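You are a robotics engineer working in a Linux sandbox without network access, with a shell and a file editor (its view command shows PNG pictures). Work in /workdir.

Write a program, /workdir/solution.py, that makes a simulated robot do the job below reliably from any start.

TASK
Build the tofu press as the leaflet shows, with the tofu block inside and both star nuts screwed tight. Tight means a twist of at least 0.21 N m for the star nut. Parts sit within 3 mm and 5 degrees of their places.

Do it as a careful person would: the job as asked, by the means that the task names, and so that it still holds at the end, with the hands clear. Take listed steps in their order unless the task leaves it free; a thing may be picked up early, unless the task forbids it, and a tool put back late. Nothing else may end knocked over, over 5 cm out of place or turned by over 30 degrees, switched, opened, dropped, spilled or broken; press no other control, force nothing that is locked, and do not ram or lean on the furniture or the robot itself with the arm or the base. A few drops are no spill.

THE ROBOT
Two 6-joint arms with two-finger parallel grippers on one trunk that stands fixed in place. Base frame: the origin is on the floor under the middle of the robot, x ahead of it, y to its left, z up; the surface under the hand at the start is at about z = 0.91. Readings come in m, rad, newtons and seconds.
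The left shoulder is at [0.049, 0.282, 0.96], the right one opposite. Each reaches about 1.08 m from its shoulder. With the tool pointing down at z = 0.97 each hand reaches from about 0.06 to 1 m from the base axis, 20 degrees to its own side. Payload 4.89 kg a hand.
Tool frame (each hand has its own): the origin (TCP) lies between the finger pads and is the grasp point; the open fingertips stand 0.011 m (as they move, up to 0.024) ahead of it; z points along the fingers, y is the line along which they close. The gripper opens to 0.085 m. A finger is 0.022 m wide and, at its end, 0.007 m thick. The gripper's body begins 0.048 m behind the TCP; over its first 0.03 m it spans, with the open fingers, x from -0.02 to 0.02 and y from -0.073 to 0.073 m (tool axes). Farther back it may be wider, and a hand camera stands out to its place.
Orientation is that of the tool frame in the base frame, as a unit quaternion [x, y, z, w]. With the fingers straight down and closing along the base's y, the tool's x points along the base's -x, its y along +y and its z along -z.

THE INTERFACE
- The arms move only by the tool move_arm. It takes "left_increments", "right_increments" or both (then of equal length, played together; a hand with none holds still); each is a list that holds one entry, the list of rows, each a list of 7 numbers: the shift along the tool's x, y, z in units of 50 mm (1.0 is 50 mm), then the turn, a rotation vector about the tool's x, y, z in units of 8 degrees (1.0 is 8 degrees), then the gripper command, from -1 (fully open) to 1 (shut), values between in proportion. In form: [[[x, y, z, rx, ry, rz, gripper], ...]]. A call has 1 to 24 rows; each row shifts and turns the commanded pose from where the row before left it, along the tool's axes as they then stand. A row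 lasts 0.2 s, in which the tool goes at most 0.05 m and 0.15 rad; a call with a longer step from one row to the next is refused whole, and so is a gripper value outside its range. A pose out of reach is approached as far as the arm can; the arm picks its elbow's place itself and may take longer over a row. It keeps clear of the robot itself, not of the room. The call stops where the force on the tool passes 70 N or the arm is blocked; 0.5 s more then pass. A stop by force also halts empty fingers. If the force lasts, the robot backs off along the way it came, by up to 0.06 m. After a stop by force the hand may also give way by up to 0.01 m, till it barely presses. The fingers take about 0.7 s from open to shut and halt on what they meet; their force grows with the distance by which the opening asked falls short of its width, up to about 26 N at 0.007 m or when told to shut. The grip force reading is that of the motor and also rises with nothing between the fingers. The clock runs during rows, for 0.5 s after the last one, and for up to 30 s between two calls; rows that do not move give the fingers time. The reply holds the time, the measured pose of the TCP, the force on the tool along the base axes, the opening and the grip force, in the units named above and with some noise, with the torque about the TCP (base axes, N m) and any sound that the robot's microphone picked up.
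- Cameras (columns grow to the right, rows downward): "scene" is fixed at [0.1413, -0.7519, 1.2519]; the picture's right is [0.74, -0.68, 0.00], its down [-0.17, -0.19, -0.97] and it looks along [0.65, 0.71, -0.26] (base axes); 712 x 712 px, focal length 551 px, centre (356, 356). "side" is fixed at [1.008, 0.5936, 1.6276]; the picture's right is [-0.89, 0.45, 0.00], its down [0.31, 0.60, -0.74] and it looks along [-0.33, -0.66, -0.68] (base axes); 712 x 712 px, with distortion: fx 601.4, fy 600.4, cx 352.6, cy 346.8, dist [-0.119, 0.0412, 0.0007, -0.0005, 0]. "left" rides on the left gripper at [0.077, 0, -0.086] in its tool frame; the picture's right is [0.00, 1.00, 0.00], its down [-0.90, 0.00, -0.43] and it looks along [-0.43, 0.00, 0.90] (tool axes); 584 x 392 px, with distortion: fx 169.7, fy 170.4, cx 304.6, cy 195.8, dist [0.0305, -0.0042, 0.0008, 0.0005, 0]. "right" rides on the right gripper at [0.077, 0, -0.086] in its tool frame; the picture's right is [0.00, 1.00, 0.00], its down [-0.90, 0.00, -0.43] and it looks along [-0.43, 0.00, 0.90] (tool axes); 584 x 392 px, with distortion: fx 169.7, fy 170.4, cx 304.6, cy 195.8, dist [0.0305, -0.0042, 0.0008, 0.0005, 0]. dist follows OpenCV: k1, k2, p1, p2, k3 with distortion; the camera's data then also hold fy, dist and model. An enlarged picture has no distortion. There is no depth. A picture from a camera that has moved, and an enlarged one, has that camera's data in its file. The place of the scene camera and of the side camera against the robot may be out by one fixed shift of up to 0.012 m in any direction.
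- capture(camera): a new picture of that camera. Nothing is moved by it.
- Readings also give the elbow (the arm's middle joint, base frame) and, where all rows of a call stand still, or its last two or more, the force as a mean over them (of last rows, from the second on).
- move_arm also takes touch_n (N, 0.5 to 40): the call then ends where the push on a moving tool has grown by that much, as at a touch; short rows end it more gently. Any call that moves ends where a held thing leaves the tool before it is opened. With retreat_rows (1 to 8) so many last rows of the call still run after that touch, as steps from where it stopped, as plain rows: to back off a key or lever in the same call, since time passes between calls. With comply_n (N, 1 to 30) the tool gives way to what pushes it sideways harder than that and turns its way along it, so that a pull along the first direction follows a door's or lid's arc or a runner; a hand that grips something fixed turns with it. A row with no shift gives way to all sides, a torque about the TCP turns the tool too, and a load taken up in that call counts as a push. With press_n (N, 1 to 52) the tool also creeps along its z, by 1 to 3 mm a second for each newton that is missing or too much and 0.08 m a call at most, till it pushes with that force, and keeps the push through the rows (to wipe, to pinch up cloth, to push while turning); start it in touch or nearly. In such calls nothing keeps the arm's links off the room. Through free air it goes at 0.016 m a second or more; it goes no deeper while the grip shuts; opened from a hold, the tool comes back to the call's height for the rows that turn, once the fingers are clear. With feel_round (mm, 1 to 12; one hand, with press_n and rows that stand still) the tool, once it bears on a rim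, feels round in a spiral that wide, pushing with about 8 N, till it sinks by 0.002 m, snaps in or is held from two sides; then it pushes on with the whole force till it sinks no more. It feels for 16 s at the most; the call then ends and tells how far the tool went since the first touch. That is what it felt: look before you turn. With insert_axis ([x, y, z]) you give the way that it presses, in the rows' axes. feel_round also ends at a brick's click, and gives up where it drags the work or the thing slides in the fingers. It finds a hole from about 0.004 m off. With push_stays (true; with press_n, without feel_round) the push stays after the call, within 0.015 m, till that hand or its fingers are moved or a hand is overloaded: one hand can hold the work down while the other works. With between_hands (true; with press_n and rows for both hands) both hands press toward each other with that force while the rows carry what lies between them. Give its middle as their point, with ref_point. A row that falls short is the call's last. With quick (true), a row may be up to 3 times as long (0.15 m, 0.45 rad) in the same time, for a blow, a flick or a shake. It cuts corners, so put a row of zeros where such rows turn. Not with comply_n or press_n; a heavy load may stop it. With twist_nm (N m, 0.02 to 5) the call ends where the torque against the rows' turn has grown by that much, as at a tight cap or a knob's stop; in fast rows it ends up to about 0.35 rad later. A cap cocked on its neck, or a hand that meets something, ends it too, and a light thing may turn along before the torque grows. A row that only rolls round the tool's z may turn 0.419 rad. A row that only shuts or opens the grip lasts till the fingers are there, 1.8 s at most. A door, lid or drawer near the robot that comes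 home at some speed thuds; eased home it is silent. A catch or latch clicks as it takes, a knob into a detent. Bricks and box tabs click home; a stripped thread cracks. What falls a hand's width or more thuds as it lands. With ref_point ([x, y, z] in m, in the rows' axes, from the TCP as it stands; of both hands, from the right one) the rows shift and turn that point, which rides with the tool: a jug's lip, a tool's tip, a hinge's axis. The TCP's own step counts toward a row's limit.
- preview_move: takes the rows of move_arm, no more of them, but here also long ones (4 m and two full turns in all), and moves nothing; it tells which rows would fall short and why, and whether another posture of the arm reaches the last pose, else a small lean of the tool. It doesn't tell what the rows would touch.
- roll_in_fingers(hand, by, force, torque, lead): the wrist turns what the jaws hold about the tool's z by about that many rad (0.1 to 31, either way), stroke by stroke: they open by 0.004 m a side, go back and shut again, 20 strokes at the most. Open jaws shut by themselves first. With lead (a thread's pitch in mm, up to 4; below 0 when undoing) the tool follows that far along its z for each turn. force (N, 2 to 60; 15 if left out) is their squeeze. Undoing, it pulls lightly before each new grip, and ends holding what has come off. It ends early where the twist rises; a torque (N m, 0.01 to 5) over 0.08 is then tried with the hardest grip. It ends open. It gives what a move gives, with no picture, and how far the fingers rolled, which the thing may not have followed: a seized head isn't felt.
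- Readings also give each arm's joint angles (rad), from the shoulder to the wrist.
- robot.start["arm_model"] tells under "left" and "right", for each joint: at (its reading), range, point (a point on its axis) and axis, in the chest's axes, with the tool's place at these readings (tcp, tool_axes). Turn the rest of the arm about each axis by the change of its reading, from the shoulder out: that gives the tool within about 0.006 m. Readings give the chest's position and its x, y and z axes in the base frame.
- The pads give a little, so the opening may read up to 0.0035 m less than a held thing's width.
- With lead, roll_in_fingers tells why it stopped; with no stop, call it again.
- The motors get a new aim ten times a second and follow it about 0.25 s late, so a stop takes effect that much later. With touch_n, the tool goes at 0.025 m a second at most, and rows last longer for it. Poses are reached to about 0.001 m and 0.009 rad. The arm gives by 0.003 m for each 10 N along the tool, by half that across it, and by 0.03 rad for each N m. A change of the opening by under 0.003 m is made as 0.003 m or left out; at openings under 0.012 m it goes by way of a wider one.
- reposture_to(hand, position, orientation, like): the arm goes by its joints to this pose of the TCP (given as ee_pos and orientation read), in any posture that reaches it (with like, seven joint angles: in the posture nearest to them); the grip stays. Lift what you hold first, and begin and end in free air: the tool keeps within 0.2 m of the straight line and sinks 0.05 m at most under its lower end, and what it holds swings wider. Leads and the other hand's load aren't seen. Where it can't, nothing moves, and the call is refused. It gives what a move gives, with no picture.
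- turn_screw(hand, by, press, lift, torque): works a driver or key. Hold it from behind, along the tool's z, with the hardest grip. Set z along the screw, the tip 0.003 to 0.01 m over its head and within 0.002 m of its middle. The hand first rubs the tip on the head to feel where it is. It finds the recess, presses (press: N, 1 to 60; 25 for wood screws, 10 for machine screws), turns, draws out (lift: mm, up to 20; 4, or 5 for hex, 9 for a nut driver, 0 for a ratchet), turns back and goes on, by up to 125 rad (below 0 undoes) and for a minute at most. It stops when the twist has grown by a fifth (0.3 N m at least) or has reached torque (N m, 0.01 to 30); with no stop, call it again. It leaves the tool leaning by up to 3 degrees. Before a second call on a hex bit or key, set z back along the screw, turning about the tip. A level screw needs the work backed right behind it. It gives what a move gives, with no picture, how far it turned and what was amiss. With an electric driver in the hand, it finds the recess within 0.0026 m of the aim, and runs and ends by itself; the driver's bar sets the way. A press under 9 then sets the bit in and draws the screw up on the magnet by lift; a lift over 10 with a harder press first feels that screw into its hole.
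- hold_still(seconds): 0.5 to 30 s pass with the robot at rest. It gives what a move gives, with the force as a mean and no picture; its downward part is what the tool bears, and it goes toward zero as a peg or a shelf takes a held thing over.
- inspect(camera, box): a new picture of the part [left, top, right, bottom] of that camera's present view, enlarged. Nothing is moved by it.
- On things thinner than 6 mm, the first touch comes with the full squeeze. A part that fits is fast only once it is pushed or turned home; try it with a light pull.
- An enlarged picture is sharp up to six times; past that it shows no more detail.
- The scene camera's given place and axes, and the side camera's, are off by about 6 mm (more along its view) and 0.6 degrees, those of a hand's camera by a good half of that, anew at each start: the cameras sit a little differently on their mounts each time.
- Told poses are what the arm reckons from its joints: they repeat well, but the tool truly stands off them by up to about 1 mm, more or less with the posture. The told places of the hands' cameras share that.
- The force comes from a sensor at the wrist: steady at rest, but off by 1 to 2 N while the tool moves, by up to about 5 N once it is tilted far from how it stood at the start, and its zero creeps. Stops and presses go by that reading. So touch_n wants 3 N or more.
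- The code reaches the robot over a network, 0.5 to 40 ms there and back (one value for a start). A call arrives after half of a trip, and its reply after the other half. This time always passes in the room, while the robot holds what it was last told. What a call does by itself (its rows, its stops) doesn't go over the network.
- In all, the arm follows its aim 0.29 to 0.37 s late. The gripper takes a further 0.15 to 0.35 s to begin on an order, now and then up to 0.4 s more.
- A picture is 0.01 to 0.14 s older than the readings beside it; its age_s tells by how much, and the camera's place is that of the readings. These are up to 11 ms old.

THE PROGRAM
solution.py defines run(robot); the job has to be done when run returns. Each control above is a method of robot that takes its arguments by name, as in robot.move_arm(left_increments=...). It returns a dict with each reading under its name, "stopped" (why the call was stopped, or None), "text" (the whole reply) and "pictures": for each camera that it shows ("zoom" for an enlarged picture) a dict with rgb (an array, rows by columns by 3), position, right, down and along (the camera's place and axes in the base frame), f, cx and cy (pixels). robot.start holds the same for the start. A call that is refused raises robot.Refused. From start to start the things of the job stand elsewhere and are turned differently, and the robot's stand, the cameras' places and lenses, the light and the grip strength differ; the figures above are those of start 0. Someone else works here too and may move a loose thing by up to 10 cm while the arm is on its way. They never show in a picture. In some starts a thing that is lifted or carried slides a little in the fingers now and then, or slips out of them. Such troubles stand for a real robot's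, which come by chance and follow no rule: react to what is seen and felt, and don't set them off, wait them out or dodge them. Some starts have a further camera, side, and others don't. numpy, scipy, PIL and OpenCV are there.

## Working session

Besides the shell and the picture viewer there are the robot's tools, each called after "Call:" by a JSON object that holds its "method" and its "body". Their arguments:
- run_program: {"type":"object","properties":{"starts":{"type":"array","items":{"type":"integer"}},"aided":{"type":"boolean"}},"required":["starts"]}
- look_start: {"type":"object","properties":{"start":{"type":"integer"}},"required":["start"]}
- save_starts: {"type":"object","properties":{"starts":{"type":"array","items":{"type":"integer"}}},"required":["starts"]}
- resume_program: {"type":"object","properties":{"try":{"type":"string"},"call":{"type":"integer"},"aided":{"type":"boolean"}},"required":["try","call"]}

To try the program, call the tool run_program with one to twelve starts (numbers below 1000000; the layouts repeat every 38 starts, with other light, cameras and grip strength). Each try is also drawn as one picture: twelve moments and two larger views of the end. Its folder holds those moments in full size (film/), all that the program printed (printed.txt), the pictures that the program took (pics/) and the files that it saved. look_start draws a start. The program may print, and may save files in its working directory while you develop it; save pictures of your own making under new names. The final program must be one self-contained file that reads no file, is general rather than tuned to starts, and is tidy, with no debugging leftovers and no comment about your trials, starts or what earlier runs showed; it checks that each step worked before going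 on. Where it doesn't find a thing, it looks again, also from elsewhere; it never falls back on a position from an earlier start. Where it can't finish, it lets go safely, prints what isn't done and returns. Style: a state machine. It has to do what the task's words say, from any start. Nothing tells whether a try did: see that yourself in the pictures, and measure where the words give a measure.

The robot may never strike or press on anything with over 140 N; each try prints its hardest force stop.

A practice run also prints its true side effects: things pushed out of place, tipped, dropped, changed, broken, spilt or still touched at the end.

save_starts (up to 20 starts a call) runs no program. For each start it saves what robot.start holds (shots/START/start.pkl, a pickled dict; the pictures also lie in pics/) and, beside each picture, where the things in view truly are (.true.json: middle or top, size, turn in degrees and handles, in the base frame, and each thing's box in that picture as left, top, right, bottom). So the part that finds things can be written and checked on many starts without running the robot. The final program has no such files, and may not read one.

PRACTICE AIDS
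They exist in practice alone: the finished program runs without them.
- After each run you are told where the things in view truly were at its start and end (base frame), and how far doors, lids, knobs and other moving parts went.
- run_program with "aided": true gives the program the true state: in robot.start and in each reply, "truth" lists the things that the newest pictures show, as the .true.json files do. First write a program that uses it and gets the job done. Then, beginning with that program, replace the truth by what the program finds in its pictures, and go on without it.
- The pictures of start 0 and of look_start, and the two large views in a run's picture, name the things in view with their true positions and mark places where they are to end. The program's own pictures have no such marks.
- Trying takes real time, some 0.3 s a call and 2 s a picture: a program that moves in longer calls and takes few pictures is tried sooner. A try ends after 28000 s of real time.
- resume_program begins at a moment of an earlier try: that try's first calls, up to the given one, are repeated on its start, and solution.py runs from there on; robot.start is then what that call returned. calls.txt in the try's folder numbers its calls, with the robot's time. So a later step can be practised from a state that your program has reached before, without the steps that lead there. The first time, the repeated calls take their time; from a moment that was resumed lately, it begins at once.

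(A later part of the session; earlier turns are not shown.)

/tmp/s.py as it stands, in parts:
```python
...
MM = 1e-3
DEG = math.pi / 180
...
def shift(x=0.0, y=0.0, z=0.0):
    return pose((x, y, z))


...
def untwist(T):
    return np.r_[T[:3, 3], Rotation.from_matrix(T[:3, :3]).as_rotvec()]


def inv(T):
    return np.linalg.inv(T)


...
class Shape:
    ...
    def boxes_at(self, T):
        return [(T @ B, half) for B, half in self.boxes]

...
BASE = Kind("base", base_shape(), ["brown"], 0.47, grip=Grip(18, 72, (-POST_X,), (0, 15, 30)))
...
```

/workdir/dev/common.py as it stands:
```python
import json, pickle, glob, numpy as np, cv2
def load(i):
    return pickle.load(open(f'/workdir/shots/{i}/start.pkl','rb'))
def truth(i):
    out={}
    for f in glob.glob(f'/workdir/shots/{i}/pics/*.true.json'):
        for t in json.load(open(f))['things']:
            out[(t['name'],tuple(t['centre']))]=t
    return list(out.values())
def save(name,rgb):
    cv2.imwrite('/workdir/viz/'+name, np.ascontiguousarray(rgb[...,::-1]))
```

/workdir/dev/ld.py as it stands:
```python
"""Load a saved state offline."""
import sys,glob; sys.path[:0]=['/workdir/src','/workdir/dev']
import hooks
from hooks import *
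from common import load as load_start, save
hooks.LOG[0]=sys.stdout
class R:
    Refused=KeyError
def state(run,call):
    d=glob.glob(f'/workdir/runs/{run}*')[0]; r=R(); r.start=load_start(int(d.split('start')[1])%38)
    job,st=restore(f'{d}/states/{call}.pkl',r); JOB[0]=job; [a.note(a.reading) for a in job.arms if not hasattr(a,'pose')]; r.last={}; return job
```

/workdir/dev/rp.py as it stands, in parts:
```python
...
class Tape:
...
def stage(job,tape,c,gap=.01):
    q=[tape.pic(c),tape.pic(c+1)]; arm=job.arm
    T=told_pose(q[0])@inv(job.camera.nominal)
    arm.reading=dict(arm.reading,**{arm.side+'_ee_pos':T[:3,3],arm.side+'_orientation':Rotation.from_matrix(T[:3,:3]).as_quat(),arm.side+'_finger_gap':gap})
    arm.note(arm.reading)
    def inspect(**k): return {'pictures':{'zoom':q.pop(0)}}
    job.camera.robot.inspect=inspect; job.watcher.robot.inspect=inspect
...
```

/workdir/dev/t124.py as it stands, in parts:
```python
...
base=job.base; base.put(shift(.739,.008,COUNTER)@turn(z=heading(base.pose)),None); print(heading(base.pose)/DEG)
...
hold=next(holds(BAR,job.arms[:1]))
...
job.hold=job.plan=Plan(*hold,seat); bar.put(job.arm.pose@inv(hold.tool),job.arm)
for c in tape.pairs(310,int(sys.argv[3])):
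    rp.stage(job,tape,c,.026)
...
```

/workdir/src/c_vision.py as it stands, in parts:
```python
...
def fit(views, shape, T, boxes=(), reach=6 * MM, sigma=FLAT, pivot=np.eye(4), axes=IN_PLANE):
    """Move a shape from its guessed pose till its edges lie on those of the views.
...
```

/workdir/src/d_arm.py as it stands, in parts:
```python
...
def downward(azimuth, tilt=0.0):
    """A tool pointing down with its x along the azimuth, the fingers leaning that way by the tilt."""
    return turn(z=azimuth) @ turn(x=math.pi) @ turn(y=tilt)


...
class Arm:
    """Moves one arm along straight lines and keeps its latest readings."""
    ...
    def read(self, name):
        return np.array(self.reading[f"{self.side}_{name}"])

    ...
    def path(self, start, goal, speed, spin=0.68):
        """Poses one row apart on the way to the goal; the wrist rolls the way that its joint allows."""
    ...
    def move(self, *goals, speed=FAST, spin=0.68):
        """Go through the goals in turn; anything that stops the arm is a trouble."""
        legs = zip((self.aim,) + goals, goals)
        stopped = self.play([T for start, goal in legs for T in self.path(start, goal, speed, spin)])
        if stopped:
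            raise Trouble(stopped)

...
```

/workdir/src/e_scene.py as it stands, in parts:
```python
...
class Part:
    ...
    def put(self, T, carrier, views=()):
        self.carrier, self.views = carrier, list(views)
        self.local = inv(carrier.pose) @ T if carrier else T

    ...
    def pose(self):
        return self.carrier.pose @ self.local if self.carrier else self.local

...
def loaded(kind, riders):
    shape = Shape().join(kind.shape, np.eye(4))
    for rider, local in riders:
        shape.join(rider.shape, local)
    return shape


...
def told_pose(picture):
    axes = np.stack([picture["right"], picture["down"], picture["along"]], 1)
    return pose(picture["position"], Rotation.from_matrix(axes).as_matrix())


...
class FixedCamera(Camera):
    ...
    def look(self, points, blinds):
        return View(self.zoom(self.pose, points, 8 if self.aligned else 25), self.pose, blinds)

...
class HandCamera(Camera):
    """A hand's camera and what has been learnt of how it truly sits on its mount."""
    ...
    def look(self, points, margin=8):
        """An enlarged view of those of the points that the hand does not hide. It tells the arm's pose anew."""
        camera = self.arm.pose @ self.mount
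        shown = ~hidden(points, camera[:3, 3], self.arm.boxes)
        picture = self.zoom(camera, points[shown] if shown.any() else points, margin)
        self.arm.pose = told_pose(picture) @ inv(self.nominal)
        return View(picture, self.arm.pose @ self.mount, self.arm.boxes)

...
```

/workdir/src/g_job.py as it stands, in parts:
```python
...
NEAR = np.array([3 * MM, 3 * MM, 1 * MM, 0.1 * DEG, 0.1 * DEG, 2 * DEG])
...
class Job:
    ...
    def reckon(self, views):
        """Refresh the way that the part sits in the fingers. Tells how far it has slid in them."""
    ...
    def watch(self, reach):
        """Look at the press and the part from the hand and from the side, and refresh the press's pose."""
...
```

```bash
cd /tmp/tp && python - <<'EOF'
s=open('/workdir/dev/t124.py').read()
s=s[:s.index('for c in tape.pairs')]+'''
T0_=base.pose.copy(); L0=bar.local.copy()
for c in (310,314,334):
  for dx in (-4,-3,-2,-1,0,1,2,3,4):
    rp.stage(job,tape,c,.026); base.put(T0_@shift(dx*MM),None); bar.local=L0
    points=np.vstack([base.points,bar.points]); v=job.camera.look(points)
    shape=loaded(BASE,[(o.kind,o.local) for o in job.built]); boxes=bar.kind.shape.boxes_at(bar.pose)
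    out=[]
    for reach in (3,10):
        r=c_vision.fit([v],shape,base.pose,boxes,reach*MM,NEAR); out.append(((untwist(inv(T0_)@r.pose)/U).round(1).tolist(),round(r.support,2),round(r.firm,2)))
    print(c,dx,*out)
for dx in (-4,-3,-2,-1,0,1,2,3,4):
    base.put(T0_,None); bar.local=inv(hold.tool)@shift(dx*MM); job.watcher.aligned=False; job.watcher.pose=job.watcher.told
    out=[]
    for c in (310,314,318):
        rp.stage(job,tape,c,.026); v=job.watch((10 if c==310 else 3)*MM); job.reckon(v); out.append((untwist(bar.local@hold.tool)/U).round(1).tolist())
    print(dx,*out)
'''
open('/workdir/dev/t124b.py','w').write(s)
EOF
python /workdir/dev/t124b.py 25 right 600 2>&1 | cut -c1-190; sed -n 81,192p /workdir/src/c_vision.py
```

```text
46.57195650034113
310 -4 ([-0.7, 0.7, 0.5, 0.1, 0.0, -0.2], 0.68, 0.58) ([-0.7, 0.7, 0.5, 0.1, 0.0, -0.2], 0.68, 0.58)
310 -3 ([-0.7, 0.7, 0.5, 0.1, 0.0, -0.2], 0.68, 0.58) ([-0.7, 0.7, 0.5, 0.1, 0.0, -0.2], 0.68, 0.58)
310 -2 ([-0.7, 0.7, 0.5, 0.1, 0.0, -0.2], 0.68, 0.57) ([-0.7, 0.7, 0.5, 0.1, 0.0, -0.2], 0.68, 0.58)
310 -1 ([-0.7, 0.7, 0.5, 0.1, 0.0, -0.2], 0.68, 0.58) ([-0.7, 0.7, 0.5, 0.1, 0.0, -0.2], 0.68, 0.58)
310 0 ([-0.7, 0.7, 0.5, 0.1, 0.0, -0.2], 0.67, 0.57) ([-0.7, 0.7, 0.5, 0.1, 0.0, -0.2], 0.68, 0.57)
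310 1 ([-0.7, 0.7, 0.5, 0.1, 0.0, -0.2], 0.68, 0.58) ([-0.7, 0.7, 0.5, 0.1, 0.0, -0.2], 0.68, 0.57)
310 2 ([-0.7, 0.7, 0.5, 0.1, 0.0, -0.2], 0.68, 0.58) ([-0.7, 0.7, 0.5, 0.1, 0.0, -0.2], 0.68, 0.58)
310 3 ([-0.7, 0.7, 0.5, 0.1, 0.0, -0.2], 0.68, 0.58) ([-0.7, 0.7, 0.5, 0.1, 0.0, -0.2], 0.68, 0.58)
310 4 ([-0.7, 0.7, 0.5, 0.1, 0.0, -0.2], 0.68, 0.58) ([-0.7, 0.7, 0.5, 0.1, 0.0, -0.2], 0.68, 0.58)
314 -4 ([-0.6, 0.7, 0.3, 0.1, 0.1, -0.2], 0.65, 0.6) ([-0.6, 0.7, 0.3, 0.1, 0.1, -0.2], 0.65, 0.6)
314 -3 ([-0.6, 0.7, 0.3, 0.1, 0.1, -0.2], 0.65, 0.6) ([-0.6, 0.7, 0.3, 0.1, 0.1, -0.2], 0.65, 0.6)
314 -2 ([-0.6, 0.7, 0.3, 0.2, 0.1, -0.2], 0.65, 0.6) ([-0.6, 0.7, 0.3, 0.1, 0.1, -0.2], 0.65, 0.6)
314 -1 ([-0.6, 0.7, 0.3, 0.1, 0.1, -0.2], 0.65, 0.6) ([-0.6, 0.7, 0.3, 0.1, 0.1, -0.2], 0.65, 0.6)
314 0 ([-0.6, 0.7, 0.3, 0.1, 0.1, -0.2], 0.65, 0.6) ([-0.6, 0.7, 0.3, 0.1, 0.1, -0.2], 0.65, 0.6)
314 1 ([-0.6, 0.7, 0.3, 0.1, 0.1, -0.2], 0.65, 0.6) ([-0.6, 0.7, 0.3, 0.1, 0.1, -0.2], 0.65, 0.6)
314 2 ([-0.6, 0.7, 0.3, 0.1, 0.1, -0.2], 0.65, 0.6) ([-0.6, 0.7, 0.3, 0.1, 0.1, -0.2], 0.65, 0.6)
314 3 ([-0.6, 0.7, 0.3, 0.1, 0.1, -0.2], 0.65, 0.6) ([-0.6, 0.7, 0.3, 0.1, 0.1, -0.2], 0.65, 0.6)
314 4 ([-0.6, 0.7, 0.3, 0.1, 0.1, -0.2], 0.65, 0.6) ([-0.6, 0.7, 0.3, 0.1, 0.1, -0.2], 0.65, 0.6)
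334 -4 ([-0.7, 0.7, 0.3, 0.1, 0.1, -0.3], 0.65, 0.57) ([-0.7, 0.7, 0.3, 0.1, 0.1, -0.3], 0.65, 0.58)
334 -3 ([-0.7, 0.7, 0.3, 0.1, 0.1, -0.3], 0.65, 0.58) ([-0.7, 0.7, 0.3, 0.1, 0.1, -0.3], 0.65, 0.58)
334 -2 ([-0.7, 0.7, 0.3, 0.1, 0.1, -0.3], 0.65, 0.58) ([-0.7, 0.7, 0.3, 0.1, 0.1, -0.3], 0.65, 0.57)
334 -1 ([-0.7, 0.7, 0.3, 0.1, 0.1, -0.3], 0.65, 0.57) ([-0.7, 0.7, 0.3, 0.1, 0.1, -0.3], 0.65, 0.57)
334 0 ([-0.7, 0.7, 0.3, 0.1, 0.1, -0.3], 0.65, 0.58) ([-0.7, 0.7, 0.3, 0.1, 0.1, -0.3], 0.65, 0.57)
334 1 ([-0.7, 0.7, 0.3, 0.1, 0.1, -0.3], 0.65, 0.57) ([-0.7, 0.7, 0.3, 0.1, 0.1, -0.3], 0.65, 0.57)
334 2 ([-0.7, 0.7, 0.3, 0.1, 0.1, -0.3], 0.65, 0.57) ([-0.7, 0.7, 0.3, 0.1, 0.1, -0.3], 0.65, 0.57)
334 3 ([-0.7, 0.7, 0.3, 0.1, 0.1, -0.3], 0.65, 0.57) ([-0.7, 0.7, 0.3, 0.1, 0.1, -0.3], 0.65, 0.57)
334 4 ([-0.6, 0.6, 0.3, 0.2, 0.1, -0.2], 0.65, 0.56) ([-0.7, 0.7, 0.3, 0.1, 0.1, -0.3], 0.65, 0.57)
-4 [-0.7, -0.9, -0.4, -0.7, -0.3, 0.3] [-0.8, -0.8, -0.1, -0.3, -0.4, 0.4] [-0.7, -0.7, -0.2, -0.4, -0.4, 0.4]
-3 [-0.7, -0.9, -0.4, -0.8, -0.3, 0.3] [-0.9, -0.8, -0.1, -0.4, -0.4, 0.4] [-0.7, -0.7, -0.2, -0.4, -0.4, 0.4]
-2 [-0.7, -0.9, -0.4, -0.8, -0.3, 0.3] [-0.8, -0.8, -0.2, -0.4, -0.4, 0.4] [-0.7, -0.7, -0.2, -0.4, -0.5, 0.4]
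-1 [-0.7, -0.9, -0.4, -0.8, -0.3, 0.3] [-0.9, -0.8, -0.1, -0.3, -0.4, 0.4] [-0.7, -0.7, -0.2, -0.4, -0.5, 0.4]
0 [-0.7, -0.9, -0.4, -0.8, -0.3, 0.3] [-0.8, -0.8, -0.1, -0.3, -0.4, 0.4] [-0.7, -0.7, -0.2, -0.4, -0.4, 0.4]
1 [-0.2, -0.8, -0.4, -0.4, -0.5, 0.4] [-0.9, -0.8, -0.1, -0.4, -0.5, 0.4] [-0.7, -0.7, -0.2, -0.4, -0.4, 0.4]
2 [-0.7, -0.9, -0.4, -0.8, -0.3, 0.3] [-0.8, -0.8, -0.2, -0.4, -0.4, 0.4] [-0.7, -0.7, -0.2, -0.4, -0.4, 0.4]
3 [-0.7, -0.9, -0.4, -0.8, -0.3, 0.3] [-0.8, -0.8, -0.1, -0.3, -0.4, 0.4] [-0.7, -0.7, -0.2, -0.4, -0.4, 0.4]
4 [-0.7, -0.9, -0.4, -0.8, -0.3, 0.3] [-0.8, -0.8, -0.2, -0.4, -0.4, 0.4] [-0.7, -0.7, -0.2, -0.4, -0.4, 0.4]
class Trace:
    """The edges that some views show across each visible edge point of a shape."""

    def __init__(self, views, shape, T, boxes, reach):
        self.whole = 0.0
        found = [self._follow(view, shape, T, boxes, reach) for view in views]
        self.points, self.weight, self.pixel, self.lever = (np.concatenate([f[k] for f in found]) for k in range(4))
        peaks = max(f[4].shape[1] for f in found)
        self.offset, self.strength = (np.vstack([np.pad(f[k], ((0, 0), (0, peaks - f[k].shape[1]))) for f in found])
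                                      for k in (4, 5))

    def _follow(self, view, shape, T, boxes, reach):
        index, weight = shape.edges_from(apply(inv(T), view.eye))
        self.whole += weight.sum()
        shown = view.sees(apply(T, shape.point[index]), boxes)
        index, weight = index[shown], weight[shown]
        points = apply(T, shape.point[index])
        pixels, local = view.project(points), apply(inv(view.camera), points)
        along = view.project(points + shape.tangent[index] @ T[:3, :3].T * MM) - pixels
        across = unit(along)[:, ::-1] * [1, -1]
        pixel = local[:, 2] / view.f
        lever = np.c_[across, -(across * local[:, :2]).sum(1) / local[:, 2]] @ view.camera[:3, :3].T
        place = strength = np.zeros((0, 1))
        if len(index):
            along = unit(along) * np.maximum(np.linalg.norm(along, axis=1) * shape.span[index] / MM, 3)[:, None]
            place, strength = edges_across(view, pixels, along, across, min(int(reach / np.median(pixel)) + 5, 150))
        return points, weight, pixel, lever, place * pixel[:, None], strength

    def jacobian(self, frame):
        """How far each point moves across its edge as the shape shifts and turns in the frame."""
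        lever = self.lever @ frame[:3, :3]
        return np.c_[lever, np.cross(apply(inv(frame), self.points), lever)]

    def match(self, moved, gate):
        """For each point, moved across its edge by so much: the way to the best edge near it, and its worth."""
        error = self.offset - moved[:, None]
        worth = self.strength * np.exp(-0.5 * (error / np.maximum(gate, 0.8 * self.pixel)[:, None]) ** 2)
        best = np.arange(len(moved)), worth.argmax(1)
        return error[best], worth[best]

    def sweep(self, frame, axes, reach):
        """The best of all moves along three axes of the frame that shift no point by much more than the reach."""
        J = self.jacobian(frame)[:, axes]
        cell = max(reach / 9, 0.35 * MM, 0.7 * np.median(self.pixel))
        count = math.ceil(reach / cell)
        scale = cell / np.where(np.array(axes) < 3, 1.0, np.maximum(np.percentile(np.abs(J), 90, axis=0), 5 * MM))
        moves = np.array(list(itertools.product(range(-count, count + 1), repeat=3)), float)
        bins = np.arange(-4 * count, 4 * count + 1) * cell / 2
        ridge = np.array([self.match(np.full(len(J), place), 0.7 * cell)[1] for place in bins]).T
        ridge = (ridge * self.weight[:, None]).astype(np.float32)
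        some = slice(None, None, 1 + len(J) // 500)
        column = np.rint((moves * scale) @ J[some].T / (cell / 2)).astype(int) + 4 * count
        score = ridge[some][np.arange(column.shape[1]), column.clip(0, len(bins) - 1)].sum(1)
        score *= 1 - 0.04 * (moves ** 2).sum(1) / count ** 2
        move = np.zeros(6)
        move[list(axes)] = moves[score.argmax()] * scale
        return move, cell


Fit = collections.namedtuple("Fit", "pose support firm seen information")


def fit(views, shape, T, boxes=(), reach=6 * MM, sigma=FLAT, pivot=np.eye(4), axes=IN_PLANE):
    """Move a shape from its guessed pose till its edges lie on those of the views.

    The freedoms are counted in the pivot frame, given in the shape's own. Tells the pose, the share of the
    visible edges that the views bear out, that share for the direction of the shift that is borne out least,
    the share of the edges that is visible, and the information on the freedoms.
    """
    start = frame = T @ pivot
    prior = 1 / np.maximum(sigma, 1e-6) ** 2
    gate = reach / 2
    for stage in range(4):
        trace = Trace(views, shape, frame @ inv(pivot), boxes, 1.5 * reach if stage == 0 else 3 * gate)
        if len(trace.weight) < 12:
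            return Fit(T, 0.0, 0.0, 0.0, np.zeros((6, 6)))
        move = np.zeros(6)
        if stage == 0 and reach > 1.2 * MM:
            move, gate = trace.sweep(frame, axes, reach)
        J, drift = trace.jacobian(frame), untwist(inv(start) @ frame)
        for _ in range(4):
            error, worth = trace.match(J @ move, gate)
            weight = worth * trace.weight / np.maximum(0.6 * MM, 1.5 * trace.pixel) ** 2
            information = J.T @ (J * weight[:, None])
            move += np.linalg.solve(information + np.diag(prior), J.T @ (weight * error) - prior * (drift + move))
        frame = frame @ twist(move)
        gate = max(0.55 * gate, 0.25 * MM)
    worth = trace.match(J @ move, 0.35 * MM)[1]
    support = float(np.average(worth, weights=trace.weight))
    pull = trace.weight[:, None] * (trace.lever @ frame[:3, :2]) ** 2
    firm = float(((worth @ pull + support) / (pull.sum(0) + 1)).min())
    return Fit(frame @ inv(pivot), support, firm, trace.weight.sum() / trace.whole, information)


def best_of(fits):
    return max(fits, key=lambda result: result.support)


def top_outlines(shape, rest):
    """The upward edges of a resting shape at each height that has many of them: the height, and for each point
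    its place, its direction and its share of them all."""
    points, R = apply(rest, shape.point), rest[:3, :3]
    left = (np.maximum(shape.face_a @ R[2], shape.face_b @ R[2]) > 0.95) & shape.convex
    share, outlines = shape.span / shape.span[left].sum(), []
    while share[left].sum() > 0.15:
        level = max(np.unique(points[left, 2].round(3)),
                    key=lambda z: share[left & (np.abs(points[:, 2] - z) < MM)].sum())
        chosen = left & (np.abs(points[:, 2] - level) < MM)
        way = np.arctan2(*(shape.tangent[chosen] @ R[:2].T).T[::-1])
        outlines.append((level, points[chosen, :2], way, share[chosen]))
        left &= ~chosen
    return outlines
```

```bash
cd /tmp/tp && python /workdir/dev/t124.py 25 left 400 2>&1 | cut -c1-190; cd /workdir; grep -n "def bar_shape" -A14 src/b_parts.py
```

```text
46.57195650034113
310 2 [[-86.4, 0.4, 66.8], [85.6, -1.5, 65.5]] hand [-2.6, 1.5, -1.1, -0.5, -0.4, 0.4] base [737.9, 5.5, 911.7] 46.43
314 2 [[-84.9, -0.7, 23.3], [87.1, -2.3, 22.9]] hand [-2.6, 1.5, -1.0, -0.8, -0.5, 0.4] base [737.9, 5.4, 911.5] 46.4
318 2 [[-84.3, 0.3, 20.5], [87.7, 0.3, 20.1]] hand [-2.6, 1.6, -1.0, -0.7, -0.5, 0.4] base [738.1, 5.8, 911.5] 46.37
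322 2 [[-82.9, 0.5, 23.3], [89.1, -0.6, 23.2]] hand [-2.7, 1.6, -1.1, -0.7, -0.4, 0.4] base [738.0, 5.3, 911.7] 46.32
325 2 [[-83.6, -0.1, 24.1], [88.3, -1.1, 24.1]] hand [-2.7, 1.5, -1.1, -0.8, -0.4, 0.4] base [738.2, 5.4, 911.6] 46.24
330 2 [[-83.5, 0.2, 20.5], [88.5, -0.3, 20.2]] hand [-2.6, 1.5, -0.8, -0.7, -0.5, 0.5] base [737.8, 5.4, 911.4] 46.31
334 2 [[-83.6, 0.1, 23.8], [88.4, -0.3, 23.1]] hand [-2.5, 1.6, -0.9, -0.8, -0.6, 0.4] base [737.9, 5.3, 911.4] 46.32
338 2 [[-82.9, 0.7, 20.6], [89.1, -0.2, 20.2]] hand [-2.6, 1.6, -1.0, -0.7, -0.6, 0.4] base [738.0, 5.3, 911.5] 46.4
342 2 [[-84.8, -0.6, 24.1], [87.2, -1.2, 23.4]] hand [-2.6, 1.5, -1.1, -0.7, -0.6, 0.4] base [738.1, 5.4, 911.8] 46.27
346 2 [[-85.8, 0.6, 18.5], [86.2, -0.4, 17.2]] hand [-2.6, 1.5, -1.0, -0.8, -0.6, 0.4] base [738.0, 5.2, 911.7] 46.3
350 2 [[-83.1, 1.6, 23.4], [88.9, -0.1, 24.9]] hand [-2.6, 1.6, -1.0, -0.7, -0.6, 0.4] base [737.9, 5.4, 911.5] 46.39
353 2 [[-83.5, 1.3, 23.3], [88.5, -0.3, 24.9]] hand [-2.7, 1.6, -1.1, -0.8, -0.6, 0.4] base [737.9, 5.6, 911.6] 46.32
358 2 [[-83.4, 1.5, 20.6], [88.6, 0.5, 20.2]] hand [-2.5, 1.6, -1.1, -0.7, -0.7, 0.4] base [738.2, 5.4, 911.4] 46.37
362 2 [[-84.1, -0.8, 23.4], [87.9, -1.7, 22.9]] hand [-2.6, 1.6, -1.1, -0.7, -0.7, 0.4] base [738.0, 5.3, 911.6] 46.34
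366 2 [[-83.9, -0.2, 20.5], [88.1, -0.9, 20.1]] hand [-2.6, 1.4, -0.9, -0.7, -0.8, 0.5] base [738.0, 5.5, 911.5] 46.33
371 2 [[-83.7, -0.1, 67.2], [88.3, -0.6, 66.7]] hand [-2.5, 1.5, -1.5, -0.8, -0.8, 0.4] base [738.2, 5.5, 911.6] 46.41
375 2 [[-83.6, -0.5, 23.1], [88.4, -0.9, 23.7]] hand [-2.4, 1.6, -1.0, -0.8, -0.8, 0.4] base [738.0, 5.3, 911.4] 46.37
379 2 [[-84.2, 0.4, 20.5], [87.8, -0.0, 20.2]] hand [-2.5, 1.6, -1.2, -0.8, -0.8, 0.4] base [738.0, 5.3, 911.9] 46.35
383 2 [[-83.9, 0.3, 23.9], [88.1, -0.3, 24.0]] hand [-2.5, 1.6, -1.1, -0.8, -0.9, 0.4] base [737.8, 5.4, 911.2] 46.35
388 2 [[-83.9, 0.5, 20.5], [88.1, -0.6, 20.2]] hand [-2.5, 1.6, -1.1, -0.8, -0.9, 0.4] base [737.9, 5.2, 911.7] 46.33
392 2 [[-82.9, 0.6, 23.4], [89.1, 0.7, 23.9]] hand [-2.6, 1.6, -1.2, -0.6, -0.8, 0.4] base [738.0, 5.2, 911.6] 46.38
396 2 [[-83.2, 0.6, 20.5], [88.8, -0.5, 20.1]] hand [-2.5, 1.6, -1.1, -0.8, -0.9, 0.4] base [738.1, 5.4, 911.6] 46.37
400 2 [[-84.0, -0.4, 24.0], [87.9, -1.0, 23.7]] hand [-2.5, 1.6, -1.3, -0.7, -0.9, 0.4] base [737.9, 5.3, 911.6] 46.27
81:def bar_shape():
82-    shape = Shape().prism(rounded(204, 26, 8), 0, 14, 1.2).bulk((-99, 99), (-12, 12), (1.3, 12.7))
83-    for side in (-1, 1):
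84-        shape.prism(circle(4.7, 16) + [side * POST_X, 0], 0, 14, 1.2, hole=True)
85-    return shape
86-
87-
88-def nut_shape():
89-    """A six-lobed knob on a boss; two of its flats face along y."""
90-    lobes = 15.6 + 1.63 * np.cos(np.arange(48) * math.pi / 4)
91-    shape = Shape().prism(circle(lobes, 48), 10, 23, 1).prism(circle(9), 0, 10, rims=(True, False))
92-    shape.prism(circle(4.2, 12), 0, 3, hole=True, rims=(True, False))
93-    return shape.column(14, (10.6, 22.4)).column(9, (0, 10))
94-
95-
```

```bash
cd /workdir && cat > solution.py <<'EOF'
import sys; sys.path.insert(0,'/workdir/dev')
from hooks import *
def run(robot):
    for side in ('right','left'):
        arm=Arm(robot,side); cam=HandCamera(arm)
        print(side,'nominal',untwist(cam.nominal)/U)
        home=arm.pose
        for xyz,az in (((.74,.01,1.13),46),((.74,.01,1.1),-134),((.6,.0,1.15),120)):
            arm.move(shift(*xyz)@downward(az*DEG)); was=arm.pose
            cam.look(np.array([[.74,.01,.95]])); print('  ',untwist(inv(was)@arm.pose)/U)
        arm.move(shift(0,.2 if side=='left' else -.2)@home)
EOF
```

```text
(no output)
```

Call:
{"method": "run_program", "body": {"starts": [124]}}

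```text
start 124: the program ran to its end; ended at 37 s after 16 calls; force stops 0; side effects: none; picture: runs/058_start124/film.png
truly, at the start (base frame, m): press base middle [0.737, 0.009, 0.967], turned -133.0 degrees; long mould board middle [0.911, 0.189, 0.943], turned -156.0 degrees; short mould board middle [0.876, 0.269, 0.94], turned -156.0 degrees; long mould board middle [0.929, 0.148, 0.943], turned -156.0 degrees; short mould board middle [0.893, 0.229, 0.94], turned -156.0 degrees; drain grid middle [0.553, -0.254, 0.914], turned 95.0 degrees; tofu block middle [0.543, -0.074, 0.931], turned -137.0 degrees; pressing lid middle [0.605, -0.139, 0.926], turned -141.0 degrees; press bar middle [0.65, 0.085, 0.917], turned -125.0 degrees; star nut middle [0.409, -0.161, 0.921], turned 0.0 degrees; star nut middle [0.464, -0.191, 0.921], turned 146.0 degrees; tofu dish middle [0.543, -0.074, 0.915], turned -137.0 degrees; trivet middle [0.707, -0.325, 0.919], turned -135.0 degrees
truly, at the end (base frame, m): press base middle [0.737, 0.009, 0.967], turned -133.0 degrees; long mould board middle [0.911, 0.189, 0.943], turned -156.0 degrees; short mould board middle [0.876, 0.269, 0.94], turned -156.0 degrees; long mould board middle [0.929, 0.148, 0.943], turned -156.0 degrees; short mould board middle [0.893, 0.229, 0.94], turned -156.0 degrees; drain grid middle [0.553, -0.254, 0.914], turned 95.0 degrees; tofu block middle [0.543, -0.074, 0.931], turned -137.0 degrees; pressing lid middle [0.605, -0.139, 0.926], turned -141.0 degrees; press bar middle [0.65, 0.085, 0.917], turned -125.0 degrees; star nut middle [0.409, -0.161, 0.921], turned 0.0 degrees; star nut middle [0.464, -0.191, 0.921], turned 146.0 degrees; trivet middle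 [0.707, -0.325, 0.919], turned -135.0 degrees
truly, parts that move: kitchen scale tare button slides from 0 (shut) to 2 (open) mm: -0 at the start, -0 to -0 on the way, -0 at the end
right nominal [ 75.67   0.28 -86.15 -20.03 -20.05  88.38]
   [ 2.13  0.04 -0.24 -0.03  0.01  0.02]
   [ 0.22 -0.46 -0.1   0.06  0.07  0.06]
   [ 1.68  0.8  -0.07  0.    0.01 -0.01]
left nominal [ 76.03  -0.35 -85.55 -19.91 -20.05  88.37]
   [ 1.14  1.41  0.08 -0.15 -0.06  0.01]
   [ 0.64 -0.47  0.22 -0.09  0.02  0.01]
   [ 0.15  0.92 -0.13 -0.08 -0.15 -0.06]
```

```bash
cd /workdir && cat > dev/nom.py <<'EOF'
import sys; sys.path.insert(0,'/workdir/dev')
from ld import *
rows={'left':[],'right':[]}
for k in range(38):
    try: s=load_start(k)
    except Exception as e: continue
    for h in rows:
        T=pose(s[h+'_ee_pos'],Rotation.from_quat(s[h+'_orientation']).as_matrix())
        rows[h].append(untwist(inv(T)@told_pose(s['pictures'][h]))/U)
for h in rows:
    r=np.array(rows[h]); print(h,len(r),r.mean(0),r.std(0)); print(r[:6])
print(np.array([np.corrcoef(np.array(rows['left'])[:,i],np.array(rows['right'])[:,i])[0,1] for i in range(3)]))
EOF
python dev/nom.py; cat > solution.py <<'EOF'
import sys; sys.path.insert(0,'/workdir/dev')
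from hooks import *
def run(robot):
    r=robot.inspect(camera='right',box=[100,100,300,300]); print([k for k in r]); print(r['text'][:600])
    r=robot.capture(camera='right'); print([k for k in r])
    arm=Arm(robot,'right'); cam=HandCamera(arm); spec=pose([.077,0,-.086],cam.nominal[:3,:3])
    for xyz in ((.74,.01,1.13),(.5,-.2,1.13),(.8,.2,1.13)):
        for az in (0,90,180,270):
            arm.move(shift(*xyz)@downward(az*DEG)); was=arm.pose
            p=robot.inspect(camera='right',box=[100,100,300,300])['pictures']['zoom']
            print(xyz,az,(told_pose(p)-was@spec)[:3,3]/MM)
EOF
```

```text
left 38 [ 76.82  -0.02 -85.73 -19.96 -20.    88.37] [0.49 0.55 0.17 0.08 0.06 0.06]
[[ 76.2   -0.1  -85.4  -20.09 -20.01  88.34]
 [ 76.73  -0.66 -85.76 -19.93 -20.06  88.32]
 [ 77.9    0.56 -85.5  -20.   -20.    88.43]
 [ 77.53  -0.12 -85.76 -20.01 -19.9   88.39]
 [ 76.7   -0.7  -85.5  -19.95 -19.94  88.39]
 [ 77.3   -0.6  -85.8  -20.05 -19.95  88.42]]
right 38 [ 76.78   0.04 -86.21 -19.97 -20.    88.38] [0.56 0.58 0.15 0.06 0.06 0.04]
[[ 76.4    0.2  -86.4  -20.08 -19.98  88.34]
 [ 76.    -0.3  -86.3  -19.94 -20.04  88.41]
 [ 77.33   0.75 -86.35 -20.05 -19.99  88.37]
 [ 77.    -0.4  -86.   -20.   -19.97  88.4 ]
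 [ 75.9   -0.13 -86.1  -19.92 -20.    88.44]
 [ 76.5   -0.5  -86.2  -20.03 -19.91  88.4 ]]
[ 0.41  0.66 -0.14]
```

Call:
{"method": "run_program", "body": {"starts": [124]}}

```text
start 124: the program crashed; ended at 45 s after 22 calls; force stops 0; side effects: none; picture: runs/059_start124/film.png
truly, at the start (base frame, m): press base middle [0.737, 0.009, 0.967], turned -133.0 degrees; long mould board middle [0.911, 0.189, 0.943], turned -156.0 degrees; short mould board middle [0.876, 0.269, 0.94], turned -156.0 degrees; long mould board middle [0.929, 0.148, 0.943], turned -156.0 degrees; short mould board middle [0.893, 0.229, 0.94], turned -156.0 degrees; drain grid middle [0.553, -0.254, 0.914], turned 95.0 degrees; tofu block middle [0.543, -0.074, 0.931], turned -137.0 degrees; pressing lid middle [0.605, -0.139, 0.926], turned -141.0 degrees; press bar middle [0.65, 0.085, 0.917], turned -125.0 degrees; star nut middle [0.409, -0.161, 0.921], turned 0.0 degrees; star nut middle [0.464, -0.191, 0.921], turned 146.0 degrees; tofu dish middle [0.543, -0.074, 0.915], turned -137.0 degrees; trivet middle [0.707, -0.325, 0.919], turned -135.0 degrees
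truly, at the end (base frame, m): press base middle [0.737, 0.009, 0.967], turned -133.0 degrees; long mould board middle [0.911, 0.189, 0.943], turned -156.0 degrees; short mould board middle [0.876, 0.269, 0.94], turned -156.0 degrees; long mould board middle [0.929, 0.148, 0.943], turned -156.0 degrees; short mould board middle [0.893, 0.229, 0.94], turned -156.0 degrees; drain grid middle [0.553, -0.254, 0.914], turned 95.0 degrees; tofu block middle [0.543, -0.074, 0.931], turned -137.0 degrees; pressing lid middle [0.605, -0.139, 0.926], turned -141.0 degrees; press bar middle [0.65, 0.085, 0.917], turned -125.0 degrees; star nut middle [0.409, -0.161, 0.921], turned 0.0 degrees; star nut middle [0.464, -0.191, 0.921], turned 146.0 degrees; kitchen scale tare button middle [0.919, 0.008, 0.929], slid to -0.0 (shut 0.0, open 0.002); tofu dish middle [0.543, -0.074, 0.915], turned -137.0 degrees; board rack middle [0.902, 0.209, 0.916], turned -156.0 degrees; measuring jug middle [0.87, -0.163, 0.982], turned -105.0 degrees; kitchen scale middle [1.018, -0.014, 0.919], turned -135.0 degrees
truly, parts that move: kitchen scale tare button slides from 0 (shut) to 2 (open) mm: -0 at the start, -0 to -0 on the way, -0 at the end
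['stopped', 'text', '1.99 times; it has an f, cx and cy of its own', 'pictures']
1.99 times; it has an f, cx and cy of its own
['stopped', 'text', 'taken', 'pictures']
(0.74, 0.01, 1.13) 0 [0.57 0.2  0.25]
(0.74, 0.01, 1.13) 90 [0.9  0.34 0.18]
(0.74, 0.01, 1.13) 180 [1.1  0.82 0.4 ]
(0.74, 0.01, 1.13) 270 [1.37 0.6  0.5 ]
(0.5, -0.2, 1.13) 0 [0.66 0.6  0.41]
(0.5, -0.2, 1.13) 90 [1.01 0.42 0.39]
(0.5, -0.2, 1.13) 180 [0.86 0.62 0.19]
(0.5, -0.2, 1.13) 270 [0.82 0.8  0.3 ]
Traceback (most recent call last):
  File "solution.py", line 9, in run
    arm.move(shift(*xyz)@downward(az*DEG)); was=arm.pose
    ~~~~~~~~^^^^^^^^^^^^^^^^^^^^^^^^^^^^^^
  File "/workdir/src/d_arm.py", line 209, in move
    raise Trouble(stopped)
d_arm.Trouble: the arm fell short
```

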